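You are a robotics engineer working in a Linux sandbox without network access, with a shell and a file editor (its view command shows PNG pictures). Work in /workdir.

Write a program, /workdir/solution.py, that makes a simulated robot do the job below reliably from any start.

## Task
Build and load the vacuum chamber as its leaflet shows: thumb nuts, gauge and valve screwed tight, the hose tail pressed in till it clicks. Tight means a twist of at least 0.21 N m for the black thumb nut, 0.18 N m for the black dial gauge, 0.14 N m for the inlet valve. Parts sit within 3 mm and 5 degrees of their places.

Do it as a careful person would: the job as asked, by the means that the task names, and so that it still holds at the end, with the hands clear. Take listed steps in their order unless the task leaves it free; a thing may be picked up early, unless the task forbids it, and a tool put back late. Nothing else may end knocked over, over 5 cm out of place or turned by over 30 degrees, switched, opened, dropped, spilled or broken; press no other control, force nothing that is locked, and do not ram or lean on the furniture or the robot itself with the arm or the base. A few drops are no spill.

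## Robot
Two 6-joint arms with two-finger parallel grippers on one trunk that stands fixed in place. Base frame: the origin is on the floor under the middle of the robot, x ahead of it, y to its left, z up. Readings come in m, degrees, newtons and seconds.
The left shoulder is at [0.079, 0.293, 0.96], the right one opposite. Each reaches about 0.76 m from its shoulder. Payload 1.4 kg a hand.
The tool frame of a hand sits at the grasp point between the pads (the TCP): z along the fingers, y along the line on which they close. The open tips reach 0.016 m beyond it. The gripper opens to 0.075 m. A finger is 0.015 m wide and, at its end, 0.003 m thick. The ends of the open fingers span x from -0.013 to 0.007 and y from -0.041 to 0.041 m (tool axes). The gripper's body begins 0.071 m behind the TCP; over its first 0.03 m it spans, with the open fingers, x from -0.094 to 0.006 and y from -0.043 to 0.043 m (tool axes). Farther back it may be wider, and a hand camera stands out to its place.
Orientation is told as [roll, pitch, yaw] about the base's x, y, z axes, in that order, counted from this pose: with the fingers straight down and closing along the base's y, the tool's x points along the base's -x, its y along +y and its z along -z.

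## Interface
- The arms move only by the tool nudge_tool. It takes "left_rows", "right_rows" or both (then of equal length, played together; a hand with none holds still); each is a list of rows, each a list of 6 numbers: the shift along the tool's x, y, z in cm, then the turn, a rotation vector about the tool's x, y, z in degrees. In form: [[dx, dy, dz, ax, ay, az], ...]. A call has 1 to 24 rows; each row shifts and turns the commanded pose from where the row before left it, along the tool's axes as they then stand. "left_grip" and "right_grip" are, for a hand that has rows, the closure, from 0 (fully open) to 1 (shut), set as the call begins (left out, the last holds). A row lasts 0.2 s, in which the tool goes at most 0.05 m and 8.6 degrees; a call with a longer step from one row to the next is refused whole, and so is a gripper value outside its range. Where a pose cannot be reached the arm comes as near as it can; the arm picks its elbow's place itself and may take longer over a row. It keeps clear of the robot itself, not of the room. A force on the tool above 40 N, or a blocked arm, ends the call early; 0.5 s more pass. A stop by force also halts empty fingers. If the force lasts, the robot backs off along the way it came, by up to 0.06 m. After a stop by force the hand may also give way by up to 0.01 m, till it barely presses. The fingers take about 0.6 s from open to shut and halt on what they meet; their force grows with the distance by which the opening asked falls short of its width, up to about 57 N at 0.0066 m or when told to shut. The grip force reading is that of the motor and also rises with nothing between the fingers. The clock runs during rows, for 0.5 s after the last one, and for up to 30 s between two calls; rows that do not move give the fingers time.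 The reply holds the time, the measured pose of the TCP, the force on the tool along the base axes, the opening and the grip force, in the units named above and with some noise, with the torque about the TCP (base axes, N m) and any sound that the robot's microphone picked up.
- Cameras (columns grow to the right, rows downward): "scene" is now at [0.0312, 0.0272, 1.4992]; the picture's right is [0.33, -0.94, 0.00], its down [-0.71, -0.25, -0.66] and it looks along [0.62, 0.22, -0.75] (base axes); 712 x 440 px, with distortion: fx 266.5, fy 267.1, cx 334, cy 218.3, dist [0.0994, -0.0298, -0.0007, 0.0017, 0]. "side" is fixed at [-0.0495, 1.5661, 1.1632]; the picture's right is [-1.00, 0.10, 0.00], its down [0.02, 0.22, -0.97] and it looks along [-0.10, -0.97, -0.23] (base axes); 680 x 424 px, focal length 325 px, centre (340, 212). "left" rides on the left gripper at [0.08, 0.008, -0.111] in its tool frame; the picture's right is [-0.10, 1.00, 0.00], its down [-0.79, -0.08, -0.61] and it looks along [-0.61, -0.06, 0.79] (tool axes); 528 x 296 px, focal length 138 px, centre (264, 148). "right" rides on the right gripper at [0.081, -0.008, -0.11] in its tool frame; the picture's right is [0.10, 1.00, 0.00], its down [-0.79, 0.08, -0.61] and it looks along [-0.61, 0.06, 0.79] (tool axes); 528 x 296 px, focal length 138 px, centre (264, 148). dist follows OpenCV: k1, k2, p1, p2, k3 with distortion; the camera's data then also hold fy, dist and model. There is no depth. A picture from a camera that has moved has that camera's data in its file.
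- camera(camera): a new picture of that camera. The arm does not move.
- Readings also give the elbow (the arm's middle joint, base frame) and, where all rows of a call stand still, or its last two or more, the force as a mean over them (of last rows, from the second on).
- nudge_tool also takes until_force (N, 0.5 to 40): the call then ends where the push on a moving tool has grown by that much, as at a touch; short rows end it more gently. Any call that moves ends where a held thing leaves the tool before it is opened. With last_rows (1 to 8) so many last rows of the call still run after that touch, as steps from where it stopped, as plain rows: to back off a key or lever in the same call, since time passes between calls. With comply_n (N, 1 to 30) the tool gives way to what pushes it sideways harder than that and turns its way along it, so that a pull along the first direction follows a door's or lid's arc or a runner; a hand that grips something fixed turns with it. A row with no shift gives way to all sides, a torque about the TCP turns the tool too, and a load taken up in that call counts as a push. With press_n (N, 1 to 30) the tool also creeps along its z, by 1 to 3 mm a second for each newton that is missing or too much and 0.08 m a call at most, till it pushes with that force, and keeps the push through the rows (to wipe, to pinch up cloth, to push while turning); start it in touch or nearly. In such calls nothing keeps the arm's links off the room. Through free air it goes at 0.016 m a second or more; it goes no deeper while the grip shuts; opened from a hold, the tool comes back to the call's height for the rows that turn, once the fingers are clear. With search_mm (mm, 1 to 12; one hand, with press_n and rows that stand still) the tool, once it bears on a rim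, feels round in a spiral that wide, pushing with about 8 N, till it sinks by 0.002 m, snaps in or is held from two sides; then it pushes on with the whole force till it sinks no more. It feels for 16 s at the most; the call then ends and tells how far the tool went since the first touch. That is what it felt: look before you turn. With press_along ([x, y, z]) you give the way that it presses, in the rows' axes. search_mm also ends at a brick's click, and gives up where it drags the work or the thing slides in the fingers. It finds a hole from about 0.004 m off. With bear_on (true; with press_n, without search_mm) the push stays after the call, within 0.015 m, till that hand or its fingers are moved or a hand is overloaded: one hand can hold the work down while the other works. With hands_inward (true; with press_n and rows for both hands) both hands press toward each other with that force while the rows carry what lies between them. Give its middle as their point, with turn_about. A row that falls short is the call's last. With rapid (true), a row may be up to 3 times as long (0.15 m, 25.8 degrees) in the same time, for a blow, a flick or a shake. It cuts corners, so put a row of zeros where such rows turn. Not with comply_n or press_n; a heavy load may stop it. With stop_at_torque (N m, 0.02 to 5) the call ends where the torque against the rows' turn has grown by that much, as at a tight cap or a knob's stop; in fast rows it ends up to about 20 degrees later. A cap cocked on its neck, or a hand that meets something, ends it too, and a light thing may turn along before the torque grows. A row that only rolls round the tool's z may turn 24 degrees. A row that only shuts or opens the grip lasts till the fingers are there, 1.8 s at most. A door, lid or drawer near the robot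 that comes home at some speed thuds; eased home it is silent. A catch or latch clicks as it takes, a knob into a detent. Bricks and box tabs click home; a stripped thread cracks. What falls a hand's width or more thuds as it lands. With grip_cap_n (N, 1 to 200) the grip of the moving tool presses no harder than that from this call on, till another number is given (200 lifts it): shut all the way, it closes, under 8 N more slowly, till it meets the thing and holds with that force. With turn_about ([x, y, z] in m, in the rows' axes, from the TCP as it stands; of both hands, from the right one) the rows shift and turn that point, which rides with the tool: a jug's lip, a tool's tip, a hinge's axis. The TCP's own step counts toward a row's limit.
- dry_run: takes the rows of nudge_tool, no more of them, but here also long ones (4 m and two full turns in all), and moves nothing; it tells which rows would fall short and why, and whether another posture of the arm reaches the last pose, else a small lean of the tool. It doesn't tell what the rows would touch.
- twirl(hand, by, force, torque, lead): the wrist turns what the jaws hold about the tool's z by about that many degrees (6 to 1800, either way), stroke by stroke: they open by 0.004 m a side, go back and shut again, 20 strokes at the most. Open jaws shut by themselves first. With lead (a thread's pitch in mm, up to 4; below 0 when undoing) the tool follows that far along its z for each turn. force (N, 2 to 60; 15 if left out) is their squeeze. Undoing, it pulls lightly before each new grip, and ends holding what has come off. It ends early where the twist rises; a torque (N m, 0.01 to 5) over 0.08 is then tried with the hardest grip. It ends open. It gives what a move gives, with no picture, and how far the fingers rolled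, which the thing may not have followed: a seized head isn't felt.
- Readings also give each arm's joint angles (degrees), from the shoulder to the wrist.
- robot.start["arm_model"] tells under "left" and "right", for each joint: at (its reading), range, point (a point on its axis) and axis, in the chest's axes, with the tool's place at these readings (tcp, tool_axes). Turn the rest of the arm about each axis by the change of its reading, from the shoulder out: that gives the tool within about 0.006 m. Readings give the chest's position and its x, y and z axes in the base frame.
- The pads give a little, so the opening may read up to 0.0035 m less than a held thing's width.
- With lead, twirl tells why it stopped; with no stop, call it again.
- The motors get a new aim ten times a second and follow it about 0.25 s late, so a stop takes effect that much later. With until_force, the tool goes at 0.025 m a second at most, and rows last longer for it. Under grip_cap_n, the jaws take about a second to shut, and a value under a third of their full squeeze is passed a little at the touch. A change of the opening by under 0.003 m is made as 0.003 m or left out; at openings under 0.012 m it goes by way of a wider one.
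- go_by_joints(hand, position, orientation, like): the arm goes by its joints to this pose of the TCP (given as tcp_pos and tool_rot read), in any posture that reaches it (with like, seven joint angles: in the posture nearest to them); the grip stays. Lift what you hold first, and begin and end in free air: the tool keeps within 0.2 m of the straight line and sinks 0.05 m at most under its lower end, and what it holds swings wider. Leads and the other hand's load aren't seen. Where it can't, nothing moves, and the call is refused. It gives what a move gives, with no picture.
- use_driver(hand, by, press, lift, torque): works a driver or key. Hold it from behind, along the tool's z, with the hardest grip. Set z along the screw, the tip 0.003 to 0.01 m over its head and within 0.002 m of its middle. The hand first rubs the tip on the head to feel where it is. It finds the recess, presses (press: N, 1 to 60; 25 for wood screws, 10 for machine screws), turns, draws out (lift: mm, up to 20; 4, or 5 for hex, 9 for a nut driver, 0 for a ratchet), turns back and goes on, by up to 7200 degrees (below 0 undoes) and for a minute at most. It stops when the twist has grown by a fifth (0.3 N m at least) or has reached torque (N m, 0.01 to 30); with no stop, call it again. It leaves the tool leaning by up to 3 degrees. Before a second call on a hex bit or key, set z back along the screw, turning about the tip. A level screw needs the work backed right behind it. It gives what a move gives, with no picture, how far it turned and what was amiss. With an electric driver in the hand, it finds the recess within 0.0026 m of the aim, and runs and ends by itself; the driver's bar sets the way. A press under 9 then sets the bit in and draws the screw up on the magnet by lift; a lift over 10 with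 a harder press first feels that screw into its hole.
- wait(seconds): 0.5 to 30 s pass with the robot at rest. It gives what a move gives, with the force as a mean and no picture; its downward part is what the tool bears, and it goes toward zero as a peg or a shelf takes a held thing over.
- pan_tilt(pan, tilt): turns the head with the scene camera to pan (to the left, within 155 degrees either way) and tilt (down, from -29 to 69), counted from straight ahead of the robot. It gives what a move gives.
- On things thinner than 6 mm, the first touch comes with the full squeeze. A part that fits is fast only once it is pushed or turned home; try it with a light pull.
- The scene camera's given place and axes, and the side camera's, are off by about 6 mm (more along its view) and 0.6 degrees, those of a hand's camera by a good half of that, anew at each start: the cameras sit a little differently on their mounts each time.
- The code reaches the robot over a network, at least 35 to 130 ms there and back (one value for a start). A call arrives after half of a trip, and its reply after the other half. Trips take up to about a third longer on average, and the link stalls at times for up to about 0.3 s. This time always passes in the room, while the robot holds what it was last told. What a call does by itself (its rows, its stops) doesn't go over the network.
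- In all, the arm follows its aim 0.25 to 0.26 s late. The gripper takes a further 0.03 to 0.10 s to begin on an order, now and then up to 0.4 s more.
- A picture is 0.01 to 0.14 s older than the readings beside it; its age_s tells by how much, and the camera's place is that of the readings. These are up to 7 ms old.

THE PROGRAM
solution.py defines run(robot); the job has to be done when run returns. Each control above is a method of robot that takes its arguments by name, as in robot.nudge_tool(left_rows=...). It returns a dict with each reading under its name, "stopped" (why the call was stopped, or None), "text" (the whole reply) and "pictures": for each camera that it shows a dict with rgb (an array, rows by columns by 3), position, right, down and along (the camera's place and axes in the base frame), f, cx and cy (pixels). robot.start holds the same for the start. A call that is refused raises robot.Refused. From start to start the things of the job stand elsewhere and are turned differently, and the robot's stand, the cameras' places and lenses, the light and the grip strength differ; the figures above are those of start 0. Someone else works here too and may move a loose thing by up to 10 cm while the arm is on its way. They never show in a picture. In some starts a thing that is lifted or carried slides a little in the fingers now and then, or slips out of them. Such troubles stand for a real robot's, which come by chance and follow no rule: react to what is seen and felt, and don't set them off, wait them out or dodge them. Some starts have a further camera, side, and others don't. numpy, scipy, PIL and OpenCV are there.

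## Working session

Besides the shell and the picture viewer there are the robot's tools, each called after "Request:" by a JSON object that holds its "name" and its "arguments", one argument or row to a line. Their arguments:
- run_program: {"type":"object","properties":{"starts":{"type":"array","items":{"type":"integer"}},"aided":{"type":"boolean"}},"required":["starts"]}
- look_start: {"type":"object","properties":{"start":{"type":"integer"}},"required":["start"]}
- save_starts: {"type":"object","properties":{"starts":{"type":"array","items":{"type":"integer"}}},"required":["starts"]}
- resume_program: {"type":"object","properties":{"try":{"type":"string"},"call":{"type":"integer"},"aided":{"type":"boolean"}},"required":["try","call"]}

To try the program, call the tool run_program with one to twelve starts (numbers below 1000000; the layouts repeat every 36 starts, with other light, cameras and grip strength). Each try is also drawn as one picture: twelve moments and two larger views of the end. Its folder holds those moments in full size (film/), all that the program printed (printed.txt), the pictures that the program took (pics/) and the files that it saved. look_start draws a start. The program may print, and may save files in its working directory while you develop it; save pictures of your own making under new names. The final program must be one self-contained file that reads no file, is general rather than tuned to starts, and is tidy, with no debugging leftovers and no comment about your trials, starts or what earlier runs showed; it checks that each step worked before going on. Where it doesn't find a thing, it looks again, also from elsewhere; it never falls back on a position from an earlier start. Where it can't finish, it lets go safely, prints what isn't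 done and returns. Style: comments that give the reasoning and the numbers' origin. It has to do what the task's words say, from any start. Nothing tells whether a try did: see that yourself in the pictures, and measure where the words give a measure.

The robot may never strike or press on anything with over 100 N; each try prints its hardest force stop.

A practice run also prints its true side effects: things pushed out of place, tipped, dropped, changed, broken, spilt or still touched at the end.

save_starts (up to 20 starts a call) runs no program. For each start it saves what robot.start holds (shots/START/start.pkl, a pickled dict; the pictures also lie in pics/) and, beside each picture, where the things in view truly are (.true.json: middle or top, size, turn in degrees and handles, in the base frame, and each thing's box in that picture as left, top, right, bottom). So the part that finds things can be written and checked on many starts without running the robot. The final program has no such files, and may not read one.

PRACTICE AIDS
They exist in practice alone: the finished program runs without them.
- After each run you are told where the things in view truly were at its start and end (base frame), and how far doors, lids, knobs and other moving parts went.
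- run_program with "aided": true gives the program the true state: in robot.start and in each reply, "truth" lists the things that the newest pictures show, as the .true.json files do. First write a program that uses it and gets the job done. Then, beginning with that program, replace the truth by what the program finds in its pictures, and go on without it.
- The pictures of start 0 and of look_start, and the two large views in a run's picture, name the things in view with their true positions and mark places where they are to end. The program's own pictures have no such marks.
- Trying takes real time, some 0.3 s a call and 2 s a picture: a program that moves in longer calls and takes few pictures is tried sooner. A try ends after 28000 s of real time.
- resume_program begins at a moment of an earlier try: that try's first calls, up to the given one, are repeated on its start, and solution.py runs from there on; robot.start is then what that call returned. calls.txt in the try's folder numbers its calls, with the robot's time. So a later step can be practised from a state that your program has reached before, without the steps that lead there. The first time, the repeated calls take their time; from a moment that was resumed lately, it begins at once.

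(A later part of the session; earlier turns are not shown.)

```bash
cd /workdir && cat src/f_parts.py src/g_finding.py src/h_planning.py
```

```text
# ---------------------------------------------------------------------------
# The parts. Sizes (mm) were measured from close-up pictures. A part's origin is the
# middle of the face it stands on; the base's label and the gauge's dial face its -y.
# ---------------------------------------------------------------------------

TABLE = 0.74
LIGHT, BLUE, RED = (0.87, -0.35, 0.35), (-0.4, -0.5, 0.8), (-0.3, 0.95, 0)
STEEL_ON_BLUE, STEEL_ON_WOOD, BRASS = (0.94, 0.2, -0.3), (0, -0.7, 0.7), (0, 0.5, -0.85)
HAZE = (-0.3, -3, 1.5)  # the tube's tint is faint, so it counts threefold
FLOOR, ROD_TOP = 12.8, 160
RODS = [(0, 74), (-56.7, -47.6), (56.7, -47.6)]
POCKETS = (-24, 0, 24)
PORTS = {"gauge": (-32, 0), "valve": (32, 0)}


def mark(radius, z, **more):
    """A circle drawn on a face: the mouth of a hole."""
    return Round(radius, (z - 0.1, z), edges="t", clear=True, **more)


def base_solids():
    solids = [Round(88, (0, FLOOR), tone=BLUE),
              Round(46.25, (FLOOR, 26.3), hole=43.65, edges="tT", tone=STEEL_ON_BLUE),
              box((-30.2, 30.2), (-76, -70.1), (FLOOR, 12.9), edges="t", tone=STEEL_ON_BLUE)]
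    for side in (1, -1):
        solids.append(box((-30, 30), (-1.6, 1.6), (FLOOR, 20.7), at=(0, 17.75 * side), edges="t", tone=STEEL_ON_BLUE))
        solids.append(box((-1.7, 1.7), (-8, 8), (FLOOR, 20.7), at=(40.3 * side, 0), edges="t", tone=STEEL_ON_BLUE))
    for at in RODS:
        solids += [hexagon(7.6, (FLOOR, 18.4), at=at, edges="t", tone=STEEL_ON_BLUE),
                   Round(3.9, (18.4, 132), at=at, edges="s"), Round(3.9, (132, ROD_TOP), at=at, edges="ts")]
    return solids


def lid_solids():
    a = np.arange(72) * 5 * DEG
    circle = np.column_stack([np.cos(a), np.sin(a)])
    rim = np.vstack([63 * circle] + [14.1 * circle[::3] + at for at in RODS])
    solids = [Prism(rim[ConvexHull(rim).vertices], (0, 6), edges="t", tone=STEEL_ON_WOOD)]
    solids += [mark(4.6, 6, at=at, tone=DARK) for at in RODS]
    for at in PORTS.values():
        solids += [Round(18.3, (6, 6.5), at=at, edges="t", tone=BRASS), hexagon(15, (6.5, 16), at=at, edges=""),
                   mark(7, 14.7, at=at, tone=DARK)]
    return solids


def cradle_walls():
    return ([box((-37.5, 37.5), (-2, 2), (0, 20), at=(0, 13 * side)) for side in (1, -1)]
            + [box((-1.2, 1.2), (-15, 15), (0, 20), at=(x, 0)) for x in (-36.3, -12, 12, 36.3)]
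            + [box((-37.5, 37.5), (-15, 15), (0, 4))])


def gauge_solids():
    dial = pose(turn(90 * DEG * EX), (0, 0, 42 * MM))
    return [Round(26, (-11, 11), frame=dial), box((-6.7, 6.7), (-6.7, 6.7), (3, 17), edges="s"),
            Round(9.8, (0, 3), edges="bs"), Round(6.4, (-12, 0), edges="bs")]


def valve_solids():
    return [hexagon(11.5, (0, 8), edges="bs"), Round(11, (8, 30), edges="s"), Round(9.5, (30, 43.7), edges="ts"),
            mark(5, 43.7, tone=DARK), box((-16.5, 16.5), (-20, -15.2), (13, 23), tone=RED),
            Round(6.4, (-12, 0), edges="bs")]


TRAY_TOP = 18
PEGS = [(55.7 * k, 0) for k in range(-2, 3)]
TRAY_PLACES = [("washer", (*at, 26)) for at in PEGS[:3]] + [("ring", (*at, 26)) for at in PEGS[3:]] + [
    ("gauge", (-105.4, 65.5, TRAY_TOP)), ("valve", (-47.8, 65.5, TRAY_TOP)), ("tail", (-4, 65.5, TRAY_TOP))] + [
    ("blank", (37.1 + 44.5 * k, 65.5, 5)) for k in range(3)]

# kind: (solids as the cameras see them, how many times it repeats in a full turn; 0 for round)
SHAPES = {
    "base": (base_solids(), 1),
    "black gasket": ([Round(59.8, (0, 4), hole=48.5, edges="tbTB", tone=DARK)], 0),
    "cradle": ([box((-37.5, 37.5), (-15, 15), (0, 20), tone=LIGHT)] + [
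        box((-10.2, 10.2), (-10.5, 10.5), (19.9, 20), at=(x, 0), edges="t", tone=DARK, clear=True) for x in POCKETS], 2),
    "blank": ([box((-10, 10), (-10, 10), (0, 80))], 4),
    "sinker": ([box((-38.8, 38.8), (-14.8, 14.8), (0, 12), edges="ts"), Round(6.5, (12, 24), edges="ts")], 2),
    "tube": ([Glass(54, (0, 110), hole=48.8, edges="s", tone=HAZE, clear=True)], 0),
    "red gasket": ([Round(59.8, (0, 10), hole=46.8, edges="tbT", tone=RED)], 0),
    "lid": (lid_solids(), 1),
    "washer": ([Round(11, (0, 2), edges="tb"), mark(4.45, 2)], 0),
    "nut": ([Round(14.9, (4, 15), tone=DARK), Round(8, (0, 4), edges=""), mark(4, 15, tone=DARK)], 0),
    "ring": ([Round(10, (0, 3), hole=6.8, edges="tbT", tone=BLUE)], 0),
    "gauge": (gauge_solids(), 1),
    "valve": (valve_solids(), 1),
    "tail": ([Round(7, (0, 9)), Round(4, (9, 33), edges="ts"), Round(4.4, (-12, 0), edges="bs")], 0),
    "rod": ([Round(3.9, (-20, 0), edges="ts")], 0),  # its free end
    "tray": ([box((-141, 147), (-26, 93.4), (0, TRAY_TOP), edges="tb")], 1),
}
BODIES = {  # where what a finger meets differs from what a camera sees
    "cradle": cradle_walls(),
    "tube": SHAPES["tube"][0],
    "battens": [Round(70, (0, 8))],  # under the black gasket; a fingertip may rest on them
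    "clutter": [box((190, 600), (-60, 130), (0, 45)), box((170, 600), (130, 400), (0, 100))],  # right of the tray
    "tray": SHAPES["tray"][0] + [Round(5.5, (TRAY_TOP, 26), at=at) for at in PEGS],
}


class Thing:
    """A part or an obstacle, at the pose T."""

    def __init__(self, kind, T, body=None):
        self.kind, self.T = kind, T
        self.solids, self.symmetry = SHAPES.get(kind, ([], 1))
        self.body = body or BODIES.get(kind) or [s for s in self.solids if not s.clear]
        self.corners = np.vstack([apply(s.frame, np.column_stack([ring, np.full(len(ring), z)]))
                                  for s in self.body for ring in [s.footprint()]
                                  for z in np.linspace(s.low, s.high, int((s.high - s.low) / 0.03) + 2)])
        self.bounds = self.corners.min(0), self.corners.max(0)
        self.fitted = False  # built into the chamber

    def distance(self, points, far):
        """Distance of points from the thing; any over `far` may be given as too small, but not under it."""
        p = apply(inverse(self.T), points)
        distance = norm(np.maximum(np.maximum(self.bounds[0] - p, p - self.bounds[1]), 0))
        near = distance < far
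        if near.any():
            distance[near] = np.min([s.distance(p[near]) for s in self.body], 0)
        return distance

    def shadow_distance(self, points):
        """Distance of points from the thing as seen from above; negative inside its outline."""
        hull = ConvexHull(apply(self.T, self.corners)[:, :2]).equations
        return (points[..., :2] @ hull[:, :2].T + hull[:, 2]).max(-1)

    def yaws(self, step=10 * DEG):
        """The turns about its own axis that leave it looking the same."""
        return np.arange(0, 2 * np.pi - 1e-6, 2 * np.pi / self.symmetry if self.symmetry else step)


# ---------------------------------------------------------------------------
# Finding parts: colours tell roughly where one lies, its edges then tell exactly.
# Every camera is balanced so that the table's wood has one colour. The others are given
# against that, as logarithms: brightness, red over green, blue over the other two.
# ---------------------------------------------------------------------------

WOOD = np.array([135.0, 120.0, 82.0])
COLOURS = {  # mean and spread, measured on the parts
    "wood": ((-0.04, 0, 0), (0.18, 0.045, 0.06)),
    "pale": ((0.36, 0.03, -0.08), (0.12, 0.05, 0.08)),
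    "haze": ((0.03, -0.11, 0.15), (0.18, 0.045, 0.06)),
    "grey": ((0.08, -0.17, 0.29), (0.22, 0.06, 0.08)),
    "white": ((0.6, -0.11, 0.3), (0.18, 0.06, 0.08)),
    "black": ((-1.0, -0.1, 0.27), (0.3, 0.12, 0.18)),
    "blue": ((-0.27, -0.41, 0.84), (0.3, 0.16, 0.22)),
    "red": ((-0.3, 0.65, -0.39), (0.25, 0.22, 0.22)),
    "brass": ((-0.15, 0, -0.35), (0.35, 0.08, 0.18)),
}


def around(radius, z, at=(0, 0), count=12):
    a = 2 * np.pi * np.arange(count) / count
    return np.column_stack([at[0] + radius * np.cos(a), at[1] + radius * np.sin(a), 0 * a + z])


def grid(xs, ys, z):
    return np.stack(np.meshgrid(xs, ys, z), -1).reshape(-1, 3).astype(float)


def beside(colours, x, y, z):
    """One group of points for each side of a rectangle."""
    return ([(colours, grid((-0.6 * x, 0, 0.6 * x), (side * y,), z)) for side in (1, -1)]
            + [(colours, grid((-x, x), (-0.3 * y, 0, 0.3 * y), z))])


# kind: (height of its foot over the table, [(colours, points in mm)]); a "-" before colours means "not".
# The first group is the same whichever way the part is turned.
PAINT = {
    "base": (0, [("blue", np.vstack([around(80, 12, count=18), around(62, 12)])), ("-blue", around(99, 6, count=18))]),
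    "tray": (0, [("pale", around(20, 18)), ("pale", grid(np.arange(-130, 140, 33), (-18, 22), 18)),
                 ("-pale", np.vstack([grid(np.arange(-120, 140, 40), (-42,), 0), grid((-156, 162), (-10, 20), 9)])),
                 ("-wood pale", np.vstack([around(7, 27, at, 6) for at in PEGS]))]),
    "lid": (12, [("grey", around(5, 6, count=4)),
                 ("grey", np.vstack([grid((-12, 0, 12), (30, 45), 6), grid((-40, -20, 0, 20, 40), (-33, -46), 6)])),
                 ("-grey white", np.vstack([around(12, 16, at, 6) for at in PORTS.values()])),
                 ("-grey", np.array([(0, -74, 6), (-62, 45, 6), (62, 45, 6), (-76, 0, 6), (76, 0, 6)])),
                 ("grey", np.array([(0.85 * x, 0.85 * y, 6) for x, y in RODS]))]),
    "red gasket": (0, [("red", around(54, 8, count=20)), ("-red", np.vstack([around(36, 5), around(72, 5)]))]),
    "black gasket": (12, [("black", around(54, 3, count=20)), ("-black", around(38, 3)), ("-black", around(70, 3))]),
    "cradle": (0, [("white grey", around(10, 20)), ("white grey", grid((-32, -16, 16, 32), (-11, 0, 11), 20)),
                   ("-white", grid(POCKETS, (0,), 20)), *beside("white", 36, 13, 20)[::2],
                   *beside("-white grey", 52, 30, 10)]),
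    "sinker": (0, [("grey", around(11, 12)), ("grey", grid((-32, -18, 18, 32), (-9, 0, 9), 12)),
                   *beside("-grey white", 49, 26, 6)]),
    "tube": (0, [("haze grey", np.vstack([around(42, z) for z in (10, 55, 100)])),
                 ("-haze grey", around(130, 55)), ("-haze grey", grid((0,), (-66, 66), (30, 55, 80)))]),
    "nut": (0, [("black", around(9, 13, count=8)), ("-black", around(26, 7)), ("wood haze", around(26, 7))]),
}


def wood_gains(views, table):
    """Gains that give the table its standard colour; most of these points show bare wood."""
    seen = [sample(view.rgb, pixels)[view.usable(pixels)] for view in views for pixels in [view.project(table)]]
    return WOOD / np.maximum(np.median(np.vstack(seen), 0), 10)


def colour_shares(view):
    """For each colour a picture of how surely a pixel has it."""
    r, g, b = np.log((cv2.GaussianBlur(view.balanced, (0, 0), 0.6) + 3) / (WOOD + 3)).transpose(2, 0, 1)
    colour = np.dstack([(r + g + b) / 3, r - g, b - (r + g) / 2])
    odds = {name: np.exp(-0.5 * np.sum(((colour - mean) / spread) ** 2, -1))
            for name, (mean, spread) in COLOURS.items()}
    total = sum(odds.values()) + 0.003
    return {name: odd / total for name, odd in odds.items()}


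def paint_score(view, paint, places, yaw):
    """How well the colours round each place suit the part: 0 to 1."""
    score = np.ones(len(places))
    for colours, points in paint:
        live = np.flatnonzero(score > 0.15)
        pixels = view.project(places[live, None] + apply(flat(yaw=yaw), points * MM))
        usable = view.usable(pixels)
        u, v = np.moveaxis(np.round(pixels).astype(int) * usable[..., None], -1, 0)
        share = sum(view.shares[name][v, u] for name in colours.lstrip("-").split())
        share = 1 - share if colours[0] == "-" else share
        score[live] *= np.sum(share * usable, 1) / np.maximum(usable.sum(1), 0.6 * len(points))
    return score * (score > 0.15)


def candidates(view, kind, low, high, known, count):
    """The likeliest poses of a part on the table between two corners, best first, with their scores."""
    foot, paint = PAINT[kind]
    view.shares = view.shares or colour_shares(view)
    size, symmetry = max(norm(points[:, :2]).max() for _, points in paint) * MM, SHAPES[kind][1]
    step = np.clip(size / 15, 3 * MM, 6 * MM)
    places = grid(np.arange(low[0], high[0], step), np.arange(low[1], high[1], step), TABLE + foot * MM)
    places = places[paint_score(view, paint[:1], places, 0) > 0.3]
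    for thing in known:
        places = places[thing.shadow_distance(places) > 8 * MM]
    yaws = np.arange(0, 2 * np.pi / symmetry, 1.5 * step / size) if symmetry and kind != "base" else [0.0]
    scores = np.array([paint_score(view, paint, places, yaw) for yaw in yaws])
    best, found = scores.max(0), []
    while len(found) < count and best.any():
        k = best.argmax()
        found.append((flat(*places[k], yaws[scores[:, k].argmax()]), best[k]))
        best = np.where(norm(places - places[k]) < max(0.025, 0.3 * size), 0, best)
    return found


def search(views, kind, low, high, known, count=1):
    """Fits of up to `count` parts of a kind, sought by colour in the first view and checked in all."""
    solids, found = SHAPES[kind][0], []
    others = [(thing.solids, thing.T) for thing in known]
    for T, score in candidates(views[0], kind, low, high, known, count + 2):
        if len(found) >= count and score < 0.6 * found[count - 1][0]:
            break
        if kind == "base":  # its colour is the same all round; the rods and rails tell its turn
            T = max((Fit(views[:1], solids, T @ flat(yaw=yaw * DEG), (5, 5, 0.5, 0.1, 0.1, 5), reaches=(3, 2))
                     for yaw in range(0, 360, 10)), key=lambda fit: fit.match).T
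        fit = Fit(views[:1], solids, T, (8, 8, 0.5, 0.1, 0.1, 6), others, reaches=(4, 3, 2, 1.5))
        if len(views) > 1:
            fit = Fit(nearest_views(views, T), solids, T, (8, 8, 5, 1, 1, 6), others,
                      reaches=(6, 4, 3, 2, 1.5, 1.5), start=fit.T)
        found = sorted(found + [(score * min(fit.match / 0.5, 1), fit)], key=lambda f: -f[0])
    return [fit for merit, fit in found[:count] if merit > 0.15]


def nearest_views(views, T, count=6):
    """The first view, and the nearest others that show a place."""
    showing = [view for view in views[1:] if view.usable(view.project(T[:3, 3] + 0.01 * EZ))]
    return views[:1] + sorted(showing, key=lambda view: norm(view.T[:3, 3] - T[:3, 3]))[:count]


def table_edges(view):
    """The x of the table's front edge and the y of its left end: where the wood's colour ends."""
    view.shares = view.shares or colour_shares(view)
    xs, ys = np.arange(0.1, 0.6, 4 * MM), np.arange(-0.3, 0.9, 4 * MM)
    pixels = view.project(grid(xs, ys, TABLE)).reshape(len(ys), len(xs), 2)
    wood = (sample(view.shares["wood"] + view.shares["pale"], pixels) > 0.7) & view.usable(pixels)
    front = np.argmax(wood[ys < 0.35].mean(0) > 0.55)
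    return xs[front], ys[np.flatnonzero(wood[:, front + 2:].mean(1) > 0.5)[-1]]


# ---------------------------------------------------------------------------
# Keeping clear. An arm is a cloud of balls (x, y, z, radius); the robot itself keeps
# clear only of its own body.
# ---------------------------------------------------------------------------

def finger_balls():
    """One finger with its pad at y = 0: a wedge, narrow at the tip. Rows: z, back edge's x, thickness."""
    balls = []
    for z, back, thick in ((14, -6, 3), (10.5, -9.5, 3.4), (6, -13.5, 4), (0, -19, 4.8), (-8, -26, 6), (-17, -34, 9),
                           (-28, -45, 14), (-42, -60, 20), (-57, -94, 26)):
        r = thick / 2
        count = int((FINGER_FRONT - back - thick) / max(1.7 * r, 4)) + 2
        balls += [(x, r, z, r) for x in np.linspace(back + r, FINGER_FRONT - r, count)]
    return np.array(balls)


FINGER_BALLS = finger_balls()


def hand_balls(sign, opening):
    fingers = FINGER_BALLS + [0, opening / MM / 2, 0, 0]
    plate = [(x, y, -80, 14) for x in np.linspace(-82, -6, 5) for y in (-31, -10.5, 10.5, 31)]
    motor = [(-44, 0, z, 31) for z in (-110, -135, -160, -185)] + [(-82, 0, -102, 14)]
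    camera = [(x, sign * x / 10, -120, 7) for x in range(-10, 75, 10)] + [(87, 8.5 * sign, -119, 17)]
    return np.vstack([fingers, fingers * [1, -1, 1, 1], plate, motor, camera]) * MM


def arm_balls(arm, q, opening):
    """Middles (..., n, 3) and radii for joint angles q: the links, the hand, then what it holds."""
    T, points, axes = arm.chain.frames(q)
    hand = hand_balls(arm.chain.sign, opening)
    if arm.held:
        hand = np.vstack([hand, np.insert(apply(arm.in_hand, arm.held.corners), 3, 0, axis=1)])
    shoulder, elbow, knuckle, wrist = (points[..., k, :] for k in (1, 2, 3, 4))
    out = arm.chain.sign * axes[..., 4, :]
    links = [wrist + 0.06 * out, knuckle + 0.04 * out] + [
        a + share * (b - a) for a, b in ((knuckle, elbow), (elbow, shoulder)) for share in (0, 0.2, 0.4, 0.6)]
    middles = np.concatenate([np.stack(links, -2),
                              hand[:, :3] @ np.swapaxes(T[..., :3, :3], -1, -2) + T[..., None, :3, 3]], -2)
    return middles, np.r_[np.full(len(links), 0.045), hand[:, 3]]


LINK_BALLS = 10
TRUNK = [box((-100, 150), (-440, 440), (780, 865)), Round(40, (865, 1600))]


class Space:
    """What one arm has to keep clear of: the table, the trunk, the things, and the other arm in some postures."""

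    def __init__(self, arm, things, other=None, postures=None):
        self.arm, self.things, self.other = arm, list(things) + [Thing("trunk", np.eye(4), TRUNK)], None
        if other:
            middles, radii = arm_balls(other, np.array([other.q] if postures is None else postures), other.opening)
            kept = (radii > 4 * MM) | (np.arange(len(radii)) % 4 == 0)
            self.other = middles[:, kept].reshape(-1, 3), np.tile(radii[kept], len(middles))

    def gaps(self, q, opening, far=0.03):
        """Each ball's gap to the nearest obstacle, up to `far`."""
        middles, radii = arm_balls(self.arm, q, opening)
        points, radii = middles.reshape(-1, 3), np.broadcast_to(radii, middles.shape[:-1]).ravel()
        gap = np.minimum(points[:, 2] - TABLE - radii, far)
        for thing in self.things:
            reach = apply(thing.T, thing.corners)
            near = np.all((points > reach.min(0) - (far + radii)[:, None])
                          & (points < reach.max(0) + (far + radii)[:, None]), 1)
            if near.any():
                gap[near] = np.minimum(gap[near], thing.distance(points[near], far + radii[near]) - radii[near])
        if self.other:
            near = (((radii > 4 * MM) | (np.arange(len(radii)) % middles.shape[-2] % 4 == 0))
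                    & np.all((points > self.other[0].min(0) - 0.15) & (points < self.other[0].max(0) + 0.15), 1))
            # The robot's own guard bends a move that brings the arms within a few centimetres.
            between = (cdist(points[near], self.other[0]) - self.other[1]).min(1) - radii[near] - 0.025
            gap[near] = np.minimum(gap[near], between)
        return gap.reshape(middles.shape[:-1])

    def clearance(self, q, opening):
        return self.gaps(q, opening).min(-1)

    def crowding(self, q, opening):
        """0 with room all round; grows as the links, the fingertips or the rest of the hand come near things."""
        hand = hand_balls(self.arm.chain.sign, opening)
        back = np.r_[np.full(LINK_BALLS, 0.3), norm(hand[:, [0, 2]] - [0, 0.015])]
        gaps = self.gaps(q, opening)[..., :len(back)]
        share = np.clip(gaps / np.minimum(2 * MM + 0.11 * back, 0.025), 0.01, 1)
        return sum(1 / share[..., (back >= low) & (back < high)].min(-1) - 1
                   for low, high in ((0, 0.02), (0.02, 0.06), (0.06, 0.29), (0.29, 1)))

    def leg(self, a, b):
        count = int(np.abs((b - a) * [0.6, 0.6, 0.5, 0.3, 0.2, 0.15]).sum() / 0.015) + 2
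        return np.linspace(a, b, count)

    def route(self, start, goal, opening, margin=0.018):
        """Joint angles from start to goal with `margin` all round; near its ends, with what these have."""
        ends = self.chain_points(np.array([start, goal]))
        at_ends = self.gaps(np.array([start, goal]), opening) - 1.5 * MM

        def clear(a, b):
            path = self.leg(a, b)
            gone = norm(self.chain_points(path)[:, None] - ends).max(-1)
            wanted = np.minimum((at_ends + 0.15 * gone[..., None]).min(1), margin)
            return np.all(self.gaps(path, opening) >= wanted)

        if clear(start, goal):
            return self.leg(start, goal)
        random = np.random.default_rng(0)
        trees = [[start]], [[goal]]
        for attempt in range(400):
            tree, other = trees[attempt % 2], trees[1 - attempt % 2]
            branch = tree[0] if attempt < 40 else tree[random.integers(len(tree))]
            via = self.higher(branch[-1], other[0][0], random)
            if via is not None and clear(branch[-1], via):
                tree.append(branch + [via])
                for far_branch in sorted(other, key=lambda b: len(b) + norm(b[-1] - via))[:4]:
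                    if clear(via, far_branch[-1]):
                        corners = (tree[-1] + far_branch[::-1])[::1 - 2 * (attempt % 2)]
                        return np.vstack([self.leg(a, b) for a, b in zip(corners, corners[1:])])
        raise Failed(f"no clear way for the {self.arm.side} arm")

    def chain_points(self, q):
        T = self.arm.chain.tool(q)
        return np.stack([T[..., :3, 3], T[..., :3, :3] @ np.array([0.087, 0, -0.119]) + T[..., :3, 3]], -2)

    def higher(self, q, toward, random):
        """A random posture above q; the hand tips outward where it has to, to get that high."""
        chain = self.arm.chain
        if random.random() < 0.4:
            q = q + random.uniform(0, 0.6) * (toward - q) + random.normal(0, 8 * DEG, 6)
        T = chain.tool(q)
        out = unit((T[:3, 3] - chain.root) * [1, 1, 0])
        by = random.uniform(0.03, 0.2) * EZ - random.uniform(0, 0.12) * out * (random.random() < 0.4)
        for tip in np.arange(0, 50, 10) * DEG:
            via = chain.solve(pose(turn(tip * np.cross(out, EZ)) @ T[:3, :3], T[:3, 3] + by))
            if self.arm.room(via) > 2 * DEG:
                return via
        return None
```

```bash
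cd /workdir && cat src/i_cell.py src/j_grips.py
```

```text
# ---------------------------------------------------------------------------
# The robot at its table: looking, getting about, and keeping track of the things.
# ---------------------------------------------------------------------------

# Places for the left hand's camera, mirrored for the right: TCP, then heading, lean and roll in degrees.
# They differ in every joint, so that each joint's offset shows, and stay 7 cm over the rods.
SURVEY = [((0.30, 0.42, 0.99), 5, 10, 0), ((0.47, 0.44, 0.98), -20, 30, 15), ((0.50, 0.22, 0.98), -25, 28, -20),
          ((0.36, 0.22, 0.98), -55, 20, -35), ((0.33, 0.13, 0.99), 10, 20, 25), ((0.45, 0.05, 0.99), -35, 42, 0),
          ((0.27, 0.26, 0.97), -30, 5, 10)]
PARKED = ((0.24, 0.56, 1.06), 55, 25, 0)  # out of the head camera's way
WORKSPACE = (0.15, -0.45), (0.92, 0.72)
HEAD_TURNS = [(4, 55), (22, 50), (-16, 50)]  # pan and tilt; the first shows the whole workspace
COUNTS = {"nut": 3}


class Cell:
    def __init__(self, robot):
        self.link = Link(robot)
        self.arms = [Arm(self.link, side) for side in ("left", "right")]
        self.things, self.gains, self.head_error = [], {}, np.eye(4)
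        self.front = self.left_end = None  # the table's edges

    def all(self, kind):
        return [thing for thing in self.things if thing.kind == kind]

    def one(self, kind):
        return self.all(kind)[0]

    def other(self, arm):
        return self.arms[arm is self.arms[0]]

    def standing(self, but=()):
        return [t for t in self.things if t not in but and all(t is not arm.held for arm in self.arms)]

    # ----- getting about

    def posture(self, arm, place):
        at, *angles = place
        heading, lean, roll = np.array(angles) * DEG * [arm.chain.sign, 1, arm.chain.sign]
        return arm.chain.solve(pose(hand_axes(heading, lean, roll), np.array(at) * [1, arm.chain.sign, 1]))

    def go(self, arm, q, pace=0.03, may_park=True):
        try:
            path = Space(arm, self.standing(), self.other(arm)).route(arm.q, q, arm.opening)
        except Failed:
            if not may_park:
                raise
            self.park(self.other(arm))
            return self.go(arm, q, pace, False)
        arm.follow(arm.timed(path, pace))

    def park(self, arm):
        q = self.posture(arm, PARKED)
        if norm(q - arm.q) > 10 * DEG:
            self.go(arm, q, 0.035, False)

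    def make_room(self, arm, postures):
        """Park the other arm if it stands near these postures."""
        other = self.other(arm)
        if Space(other, [], arm, postures).clearance(other.q, other.opening) < 0.012:
            self.park(other)

    # ----- looking

    def look(self, arm=None):
        """A picture from a hand's camera, or else from the head's."""
        if arm:
            view = arm.look()
        else:
            view = View(self.link.call("camera", camera="scene")["pictures"]["scene"])
            view.T = view.T @ self.head_error
        view.balance(self.gains.get(arm.side if arm else "scene", np.ones(3)))
        view.hands = [(hand_solids(a.opening, a.chain.sign), a.tool) for a in self.arms if a is not arm]
        return view

    def look_over(self, turn_number=0):
        for arm in self.arms:
            if not arm.held:
                self.park(arm)
        pan, tilt = HEAD_TURNS[turn_number]
        self.link.call("pan_tilt", pan=pan, tilt=tilt)
        return self.look()

    def lookouts(self):
        """Ever new pictures of the table: from the head, then from the hands."""
        for turn_number in range(len(HEAD_TURNS)):
            yield self.look_over(turn_number)
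        for arm in self.arms:
            if not arm.held:
                for place in SURVEY[1:6:2]:
                    self.go(arm, self.posture(arm, place), 0.035)
                    yield self.look(arm)

    def locate(self, thing):
        """Find a part that has been moved or has fallen."""
        known = [t for t in self.standing([thing]) if t.solids]
        for view in self.lookouts():
            for fit in search([view], thing.kind, *WORKSPACE, known):
                note("  located", thing.kind, fmt(fit.T), fit.match)  #dev
                thing.T = fit.T
                return
        raise Failed(f"the {thing.kind} is not to be found")

    def hiding(self, *but):
        """The things that may stand between a camera and a part."""
        for arm in self.arms:
            if arm.held:
                arm.held.T = arm.tool @ arm.in_hand
        return [(t.solids, t.T) for t in self.things if t not in but and t.solids
                and any(norm(t.T[:2, 3] - b.T[:2, 3]) < 0.2 for b in but)]

    # ----- the first look round

    def survey(self):
        # Until the things are found, all up to the rods' height counts as taken.
        self.things = [Thing("unknown", np.eye(4), [box((170, 900), (-900, 900), (700, 915))])]
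        views = [self.look_over()]
        for arm in self.arms:
            for place in SURVEY:
                self.go(arm, self.posture(arm, place), 0.035)
                views.append(self.look(arm))
            self.park(arm)
        for arm in (None, *self.arms):
            own = [view for view in views if view.arm is arm]
            gains = wood_gains(own, grid(np.arange(0.36, 0.66, 0.01), np.arange(-0.1, 0.5, 0.01), TABLE))
            self.gains[arm.side if arm else "scene"] = gains
            for view in own:
                view.balance(gains)
        calibration = Calibration(self.arms, views)
        self.head_error = calibration.head_error
        self.find_parts(views)
        level = [thing for thing in self.things if thing.kind not in ("tube", "tray")]
        calibration.level(level, [TABLE + PAINT[thing.kind][0] * MM for thing in level])
        self.head_error = calibration.head_error
        for thing in self.things:
            T = flat(*thing.T[:2, 3], TABLE + PAINT[thing.kind][0] * MM, yaw_of(thing.T))
            thing.T = Fit(nearest_views(views, T), thing.solids, T, (6, 6, 0.3, 0.05, 0.05, 3), self.hiding(thing),
                          reaches=(5, 4, 3, 2, 1.5, 1.5)).T
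        tray, gasket = self.one("tray"), self.one("black gasket")
        self.things += [Thing(kind, tray.T @ pose(at=np.array(at) * MM)) for kind, at in TRAY_PLACES]
        self.things += [Thing("battens", flat(*gasket.T[:2, 3], TABLE)), Thing("clutter", tray.T)]
        self.front, self.left_end = table_edges(views[0])
        self.survey_views = views  #dev

    def find_parts(self, views):
        found = []
        for kind in PAINT:
            count = COUNTS.get(kind, 1)
            fits = search(views, kind, *WORKSPACE, found, count)
            for turn_number in range(1, len(HEAD_TURNS)):
                if len(fits) < count:
                    fits = search([self.look_over(turn_number)] + views[1:], kind, *WORKSPACE, found, count)
            for view in views[1:]:
                if len(fits) < count:
                    fits += search([view] + [v for v in views if v is not view], kind, *WORKSPACE,
                                   found + [Thing(kind, fit.T) for fit in fits], count - len(fits))
            if len(fits) < count:
                raise Failed(f"the {kind} was not found")
            found += [Thing(kind, fit.T) for fit in fits]
        self.things = found


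# ---------------------------------------------------------------------------
# Grips. The fingers always close level; the hand may lean about that line, which
# lengthens its reach. About 20 degrees suits the slant of the fingertips best.
# ---------------------------------------------------------------------------

PAD = np.array([(x, 0, z) for z in np.arange(-15, 16.1, 0.5) for x in np.arange(-9, 6.1, 0.5)
                if x > -6 - 1.1 * (16 - z)]) * MM
LEANS = np.array([0, 6, 12, 18, 24, 30, 36, 42, 47, 52]) * DEG
BOTH_WAYS = (0, 180)

# kind: [(where on the part, directions of closing, width there, height of the fingertips and of the
#         top of the faces they grip, how much worse this grip is than the best)], in mm and degrees
PINCHES = {
    "base": [(45 * np.array([np.cos(a * DEG), np.sin(a * DEG)]), (a, a + 180), 2.6, 14.5, 25.6, 0)
             for a in range(0, 360, 10)],
    "black gasket": [((54.2, 0), BOTH_WAYS, 11.3, -1.5, 4, 0)],
    "red gasket": [((53.3, 0), BOTH_WAYS, 13, 2, 10, 0)],
    "tube": [((51.4, 0), BOTH_WAYS, 5.2, 88, 110, 0)],
    "cradle": [((x, 0), (90,), 30, 10, 20, abs(x) / 20) for x in (-20, 0, 20)],
    "blank": [((0, 0), (0,), 20, 58, 80, 0)],
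    "sinker": [((0, 0), (90,), 30, 3, 12, 0)] + [((0, 0), range(0, 180, 15), 13, 14, 24, 1)],
    "lid": [(at, range(30, 360, 60), 26, 8, 16, 0) for at in PORTS.values()],
    "washer": [((0, 0), (0,), 22, -3.5, 2, 0)],
    "nut": [((0, 0), (0,), 30, 2.5, 15, 0)],
    "ring": [((0, 0), (0,), 20, -1.5, 3, 0)],
    "valve": [((0, 0), range(0, 360, 15), 19, 31.5, 43.7, 0)],
    "gauge": [((0, 0), (90, 270), 22, 40, 62, 0)],
    "tail": [((0, 0), (0,), 8, 10.5, 30, 0)],
}
SIDE_ROOM = 8 * MM  # between each open finger and the part


class Grip:
    """The tool's pose T in a part's axes, with the pads' touching part centred on `at`."""

    def __init__(self, at, across, lean, width, tip, top, cost=0.0):
        R = hand_axes(across - np.pi / 2, lean)
        pad = PAD @ R.T
        height = tip * MM - pad[:, 2].min()
        touching = pad[pad[:, 2] + height < top * MM].mean(0)
        self.T = pose(R, np.r_[np.array(at) * MM - touching[:2], height])
        self.lean, self.width, self.tip = lean, width * MM, tip * MM
        self.cost = cost + abs(lean - 20 * DEG) / (30 * DEG)


def grips_for(kind):
    return [Grip(at, across * DEG, lean, *rest) for at, directions, *rest in PINCHES[kind]
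            for across in directions for lean in LEANS]


def upright_ways(arm, poses, rise):
    """Joint angles (..., 5, 6) along the straight way up from tool poses."""
    poses = np.repeat(poses[..., None, :, :], 5, -3)
    poses[..., 2, 3] += rise * np.array([0, 0.2, 0.45, 0.7, 1])
    return arm.chain.solve(poses)


def way_costs(space, poses, rise, opening):
    """How poor each tool pose is, with the way up from it: inf if it is unreachable or in something."""
    q = upright_ways(space.arm, poses, rise)
    room = space.arm.room(q).min(-1)
    costs = np.full(room.shape, np.inf)
    able = np.argwhere(room > 1.5 * DEG)
    for first in range(0, len(able), 100):
        some = tuple(able[first:first + 100].T)
        crowding = space.crowding(q[some], opening).max(-1)
        # The wrist's sideways joint is best near its middle: there its small steps move the tip level.
        sideways = (q[some][:, 0, 4] - 90 * DEG) / (35 * DEG)
        costs[some] = np.where(crowding < 12, crowding + 8 * DEG / room[some] + sideways ** 2, np.inf)
    return costs


class Plan:
    """Which arm takes a part with which grip, and the part's turn about its own axis at each end."""

    def __init__(self, cost, arm=None, grip=None, yaws=None):
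        self.cost, self.arm, self.grip, self.yaws = cost, arm, grip, yaws


def best_plan(arms, thing, ends, grips=None):
    """`ends` are (part's pose, the turns allowed there, rise, room beside the fingers, things around)."""
    grips = grips or grips_for(thing.kind)
    best = Plan(np.inf)
    for arm, width in itertools.product(arms, {grip.width for grip in grips}):
        some = [grip for grip in grips if grip.width == width]
        costs, chosen = np.array([grip.cost for grip in some]), []
        for T, yaws, rise, side_room, things in ends:
            live = costs < best.cost
            poses = np.array([T @ flat(yaw=yaw) for yaw in yaws]) @ np.array([grip.T for grip in some])[:, None]
            each = np.full(poses.shape[:2], np.inf)
            each[live] = way_costs(Space(arm, things), poses[live], rise, width + 2 * side_room)
            costs, chosen = costs + each.min(1), chosen + [np.asarray(yaws)[each.argmin(1)]]
        if costs.min() < best.cost:
            best = Plan(costs.min(), arm, some[costs.argmin()], [yaws[costs.argmin()] for yaws in chosen])
    return best
```

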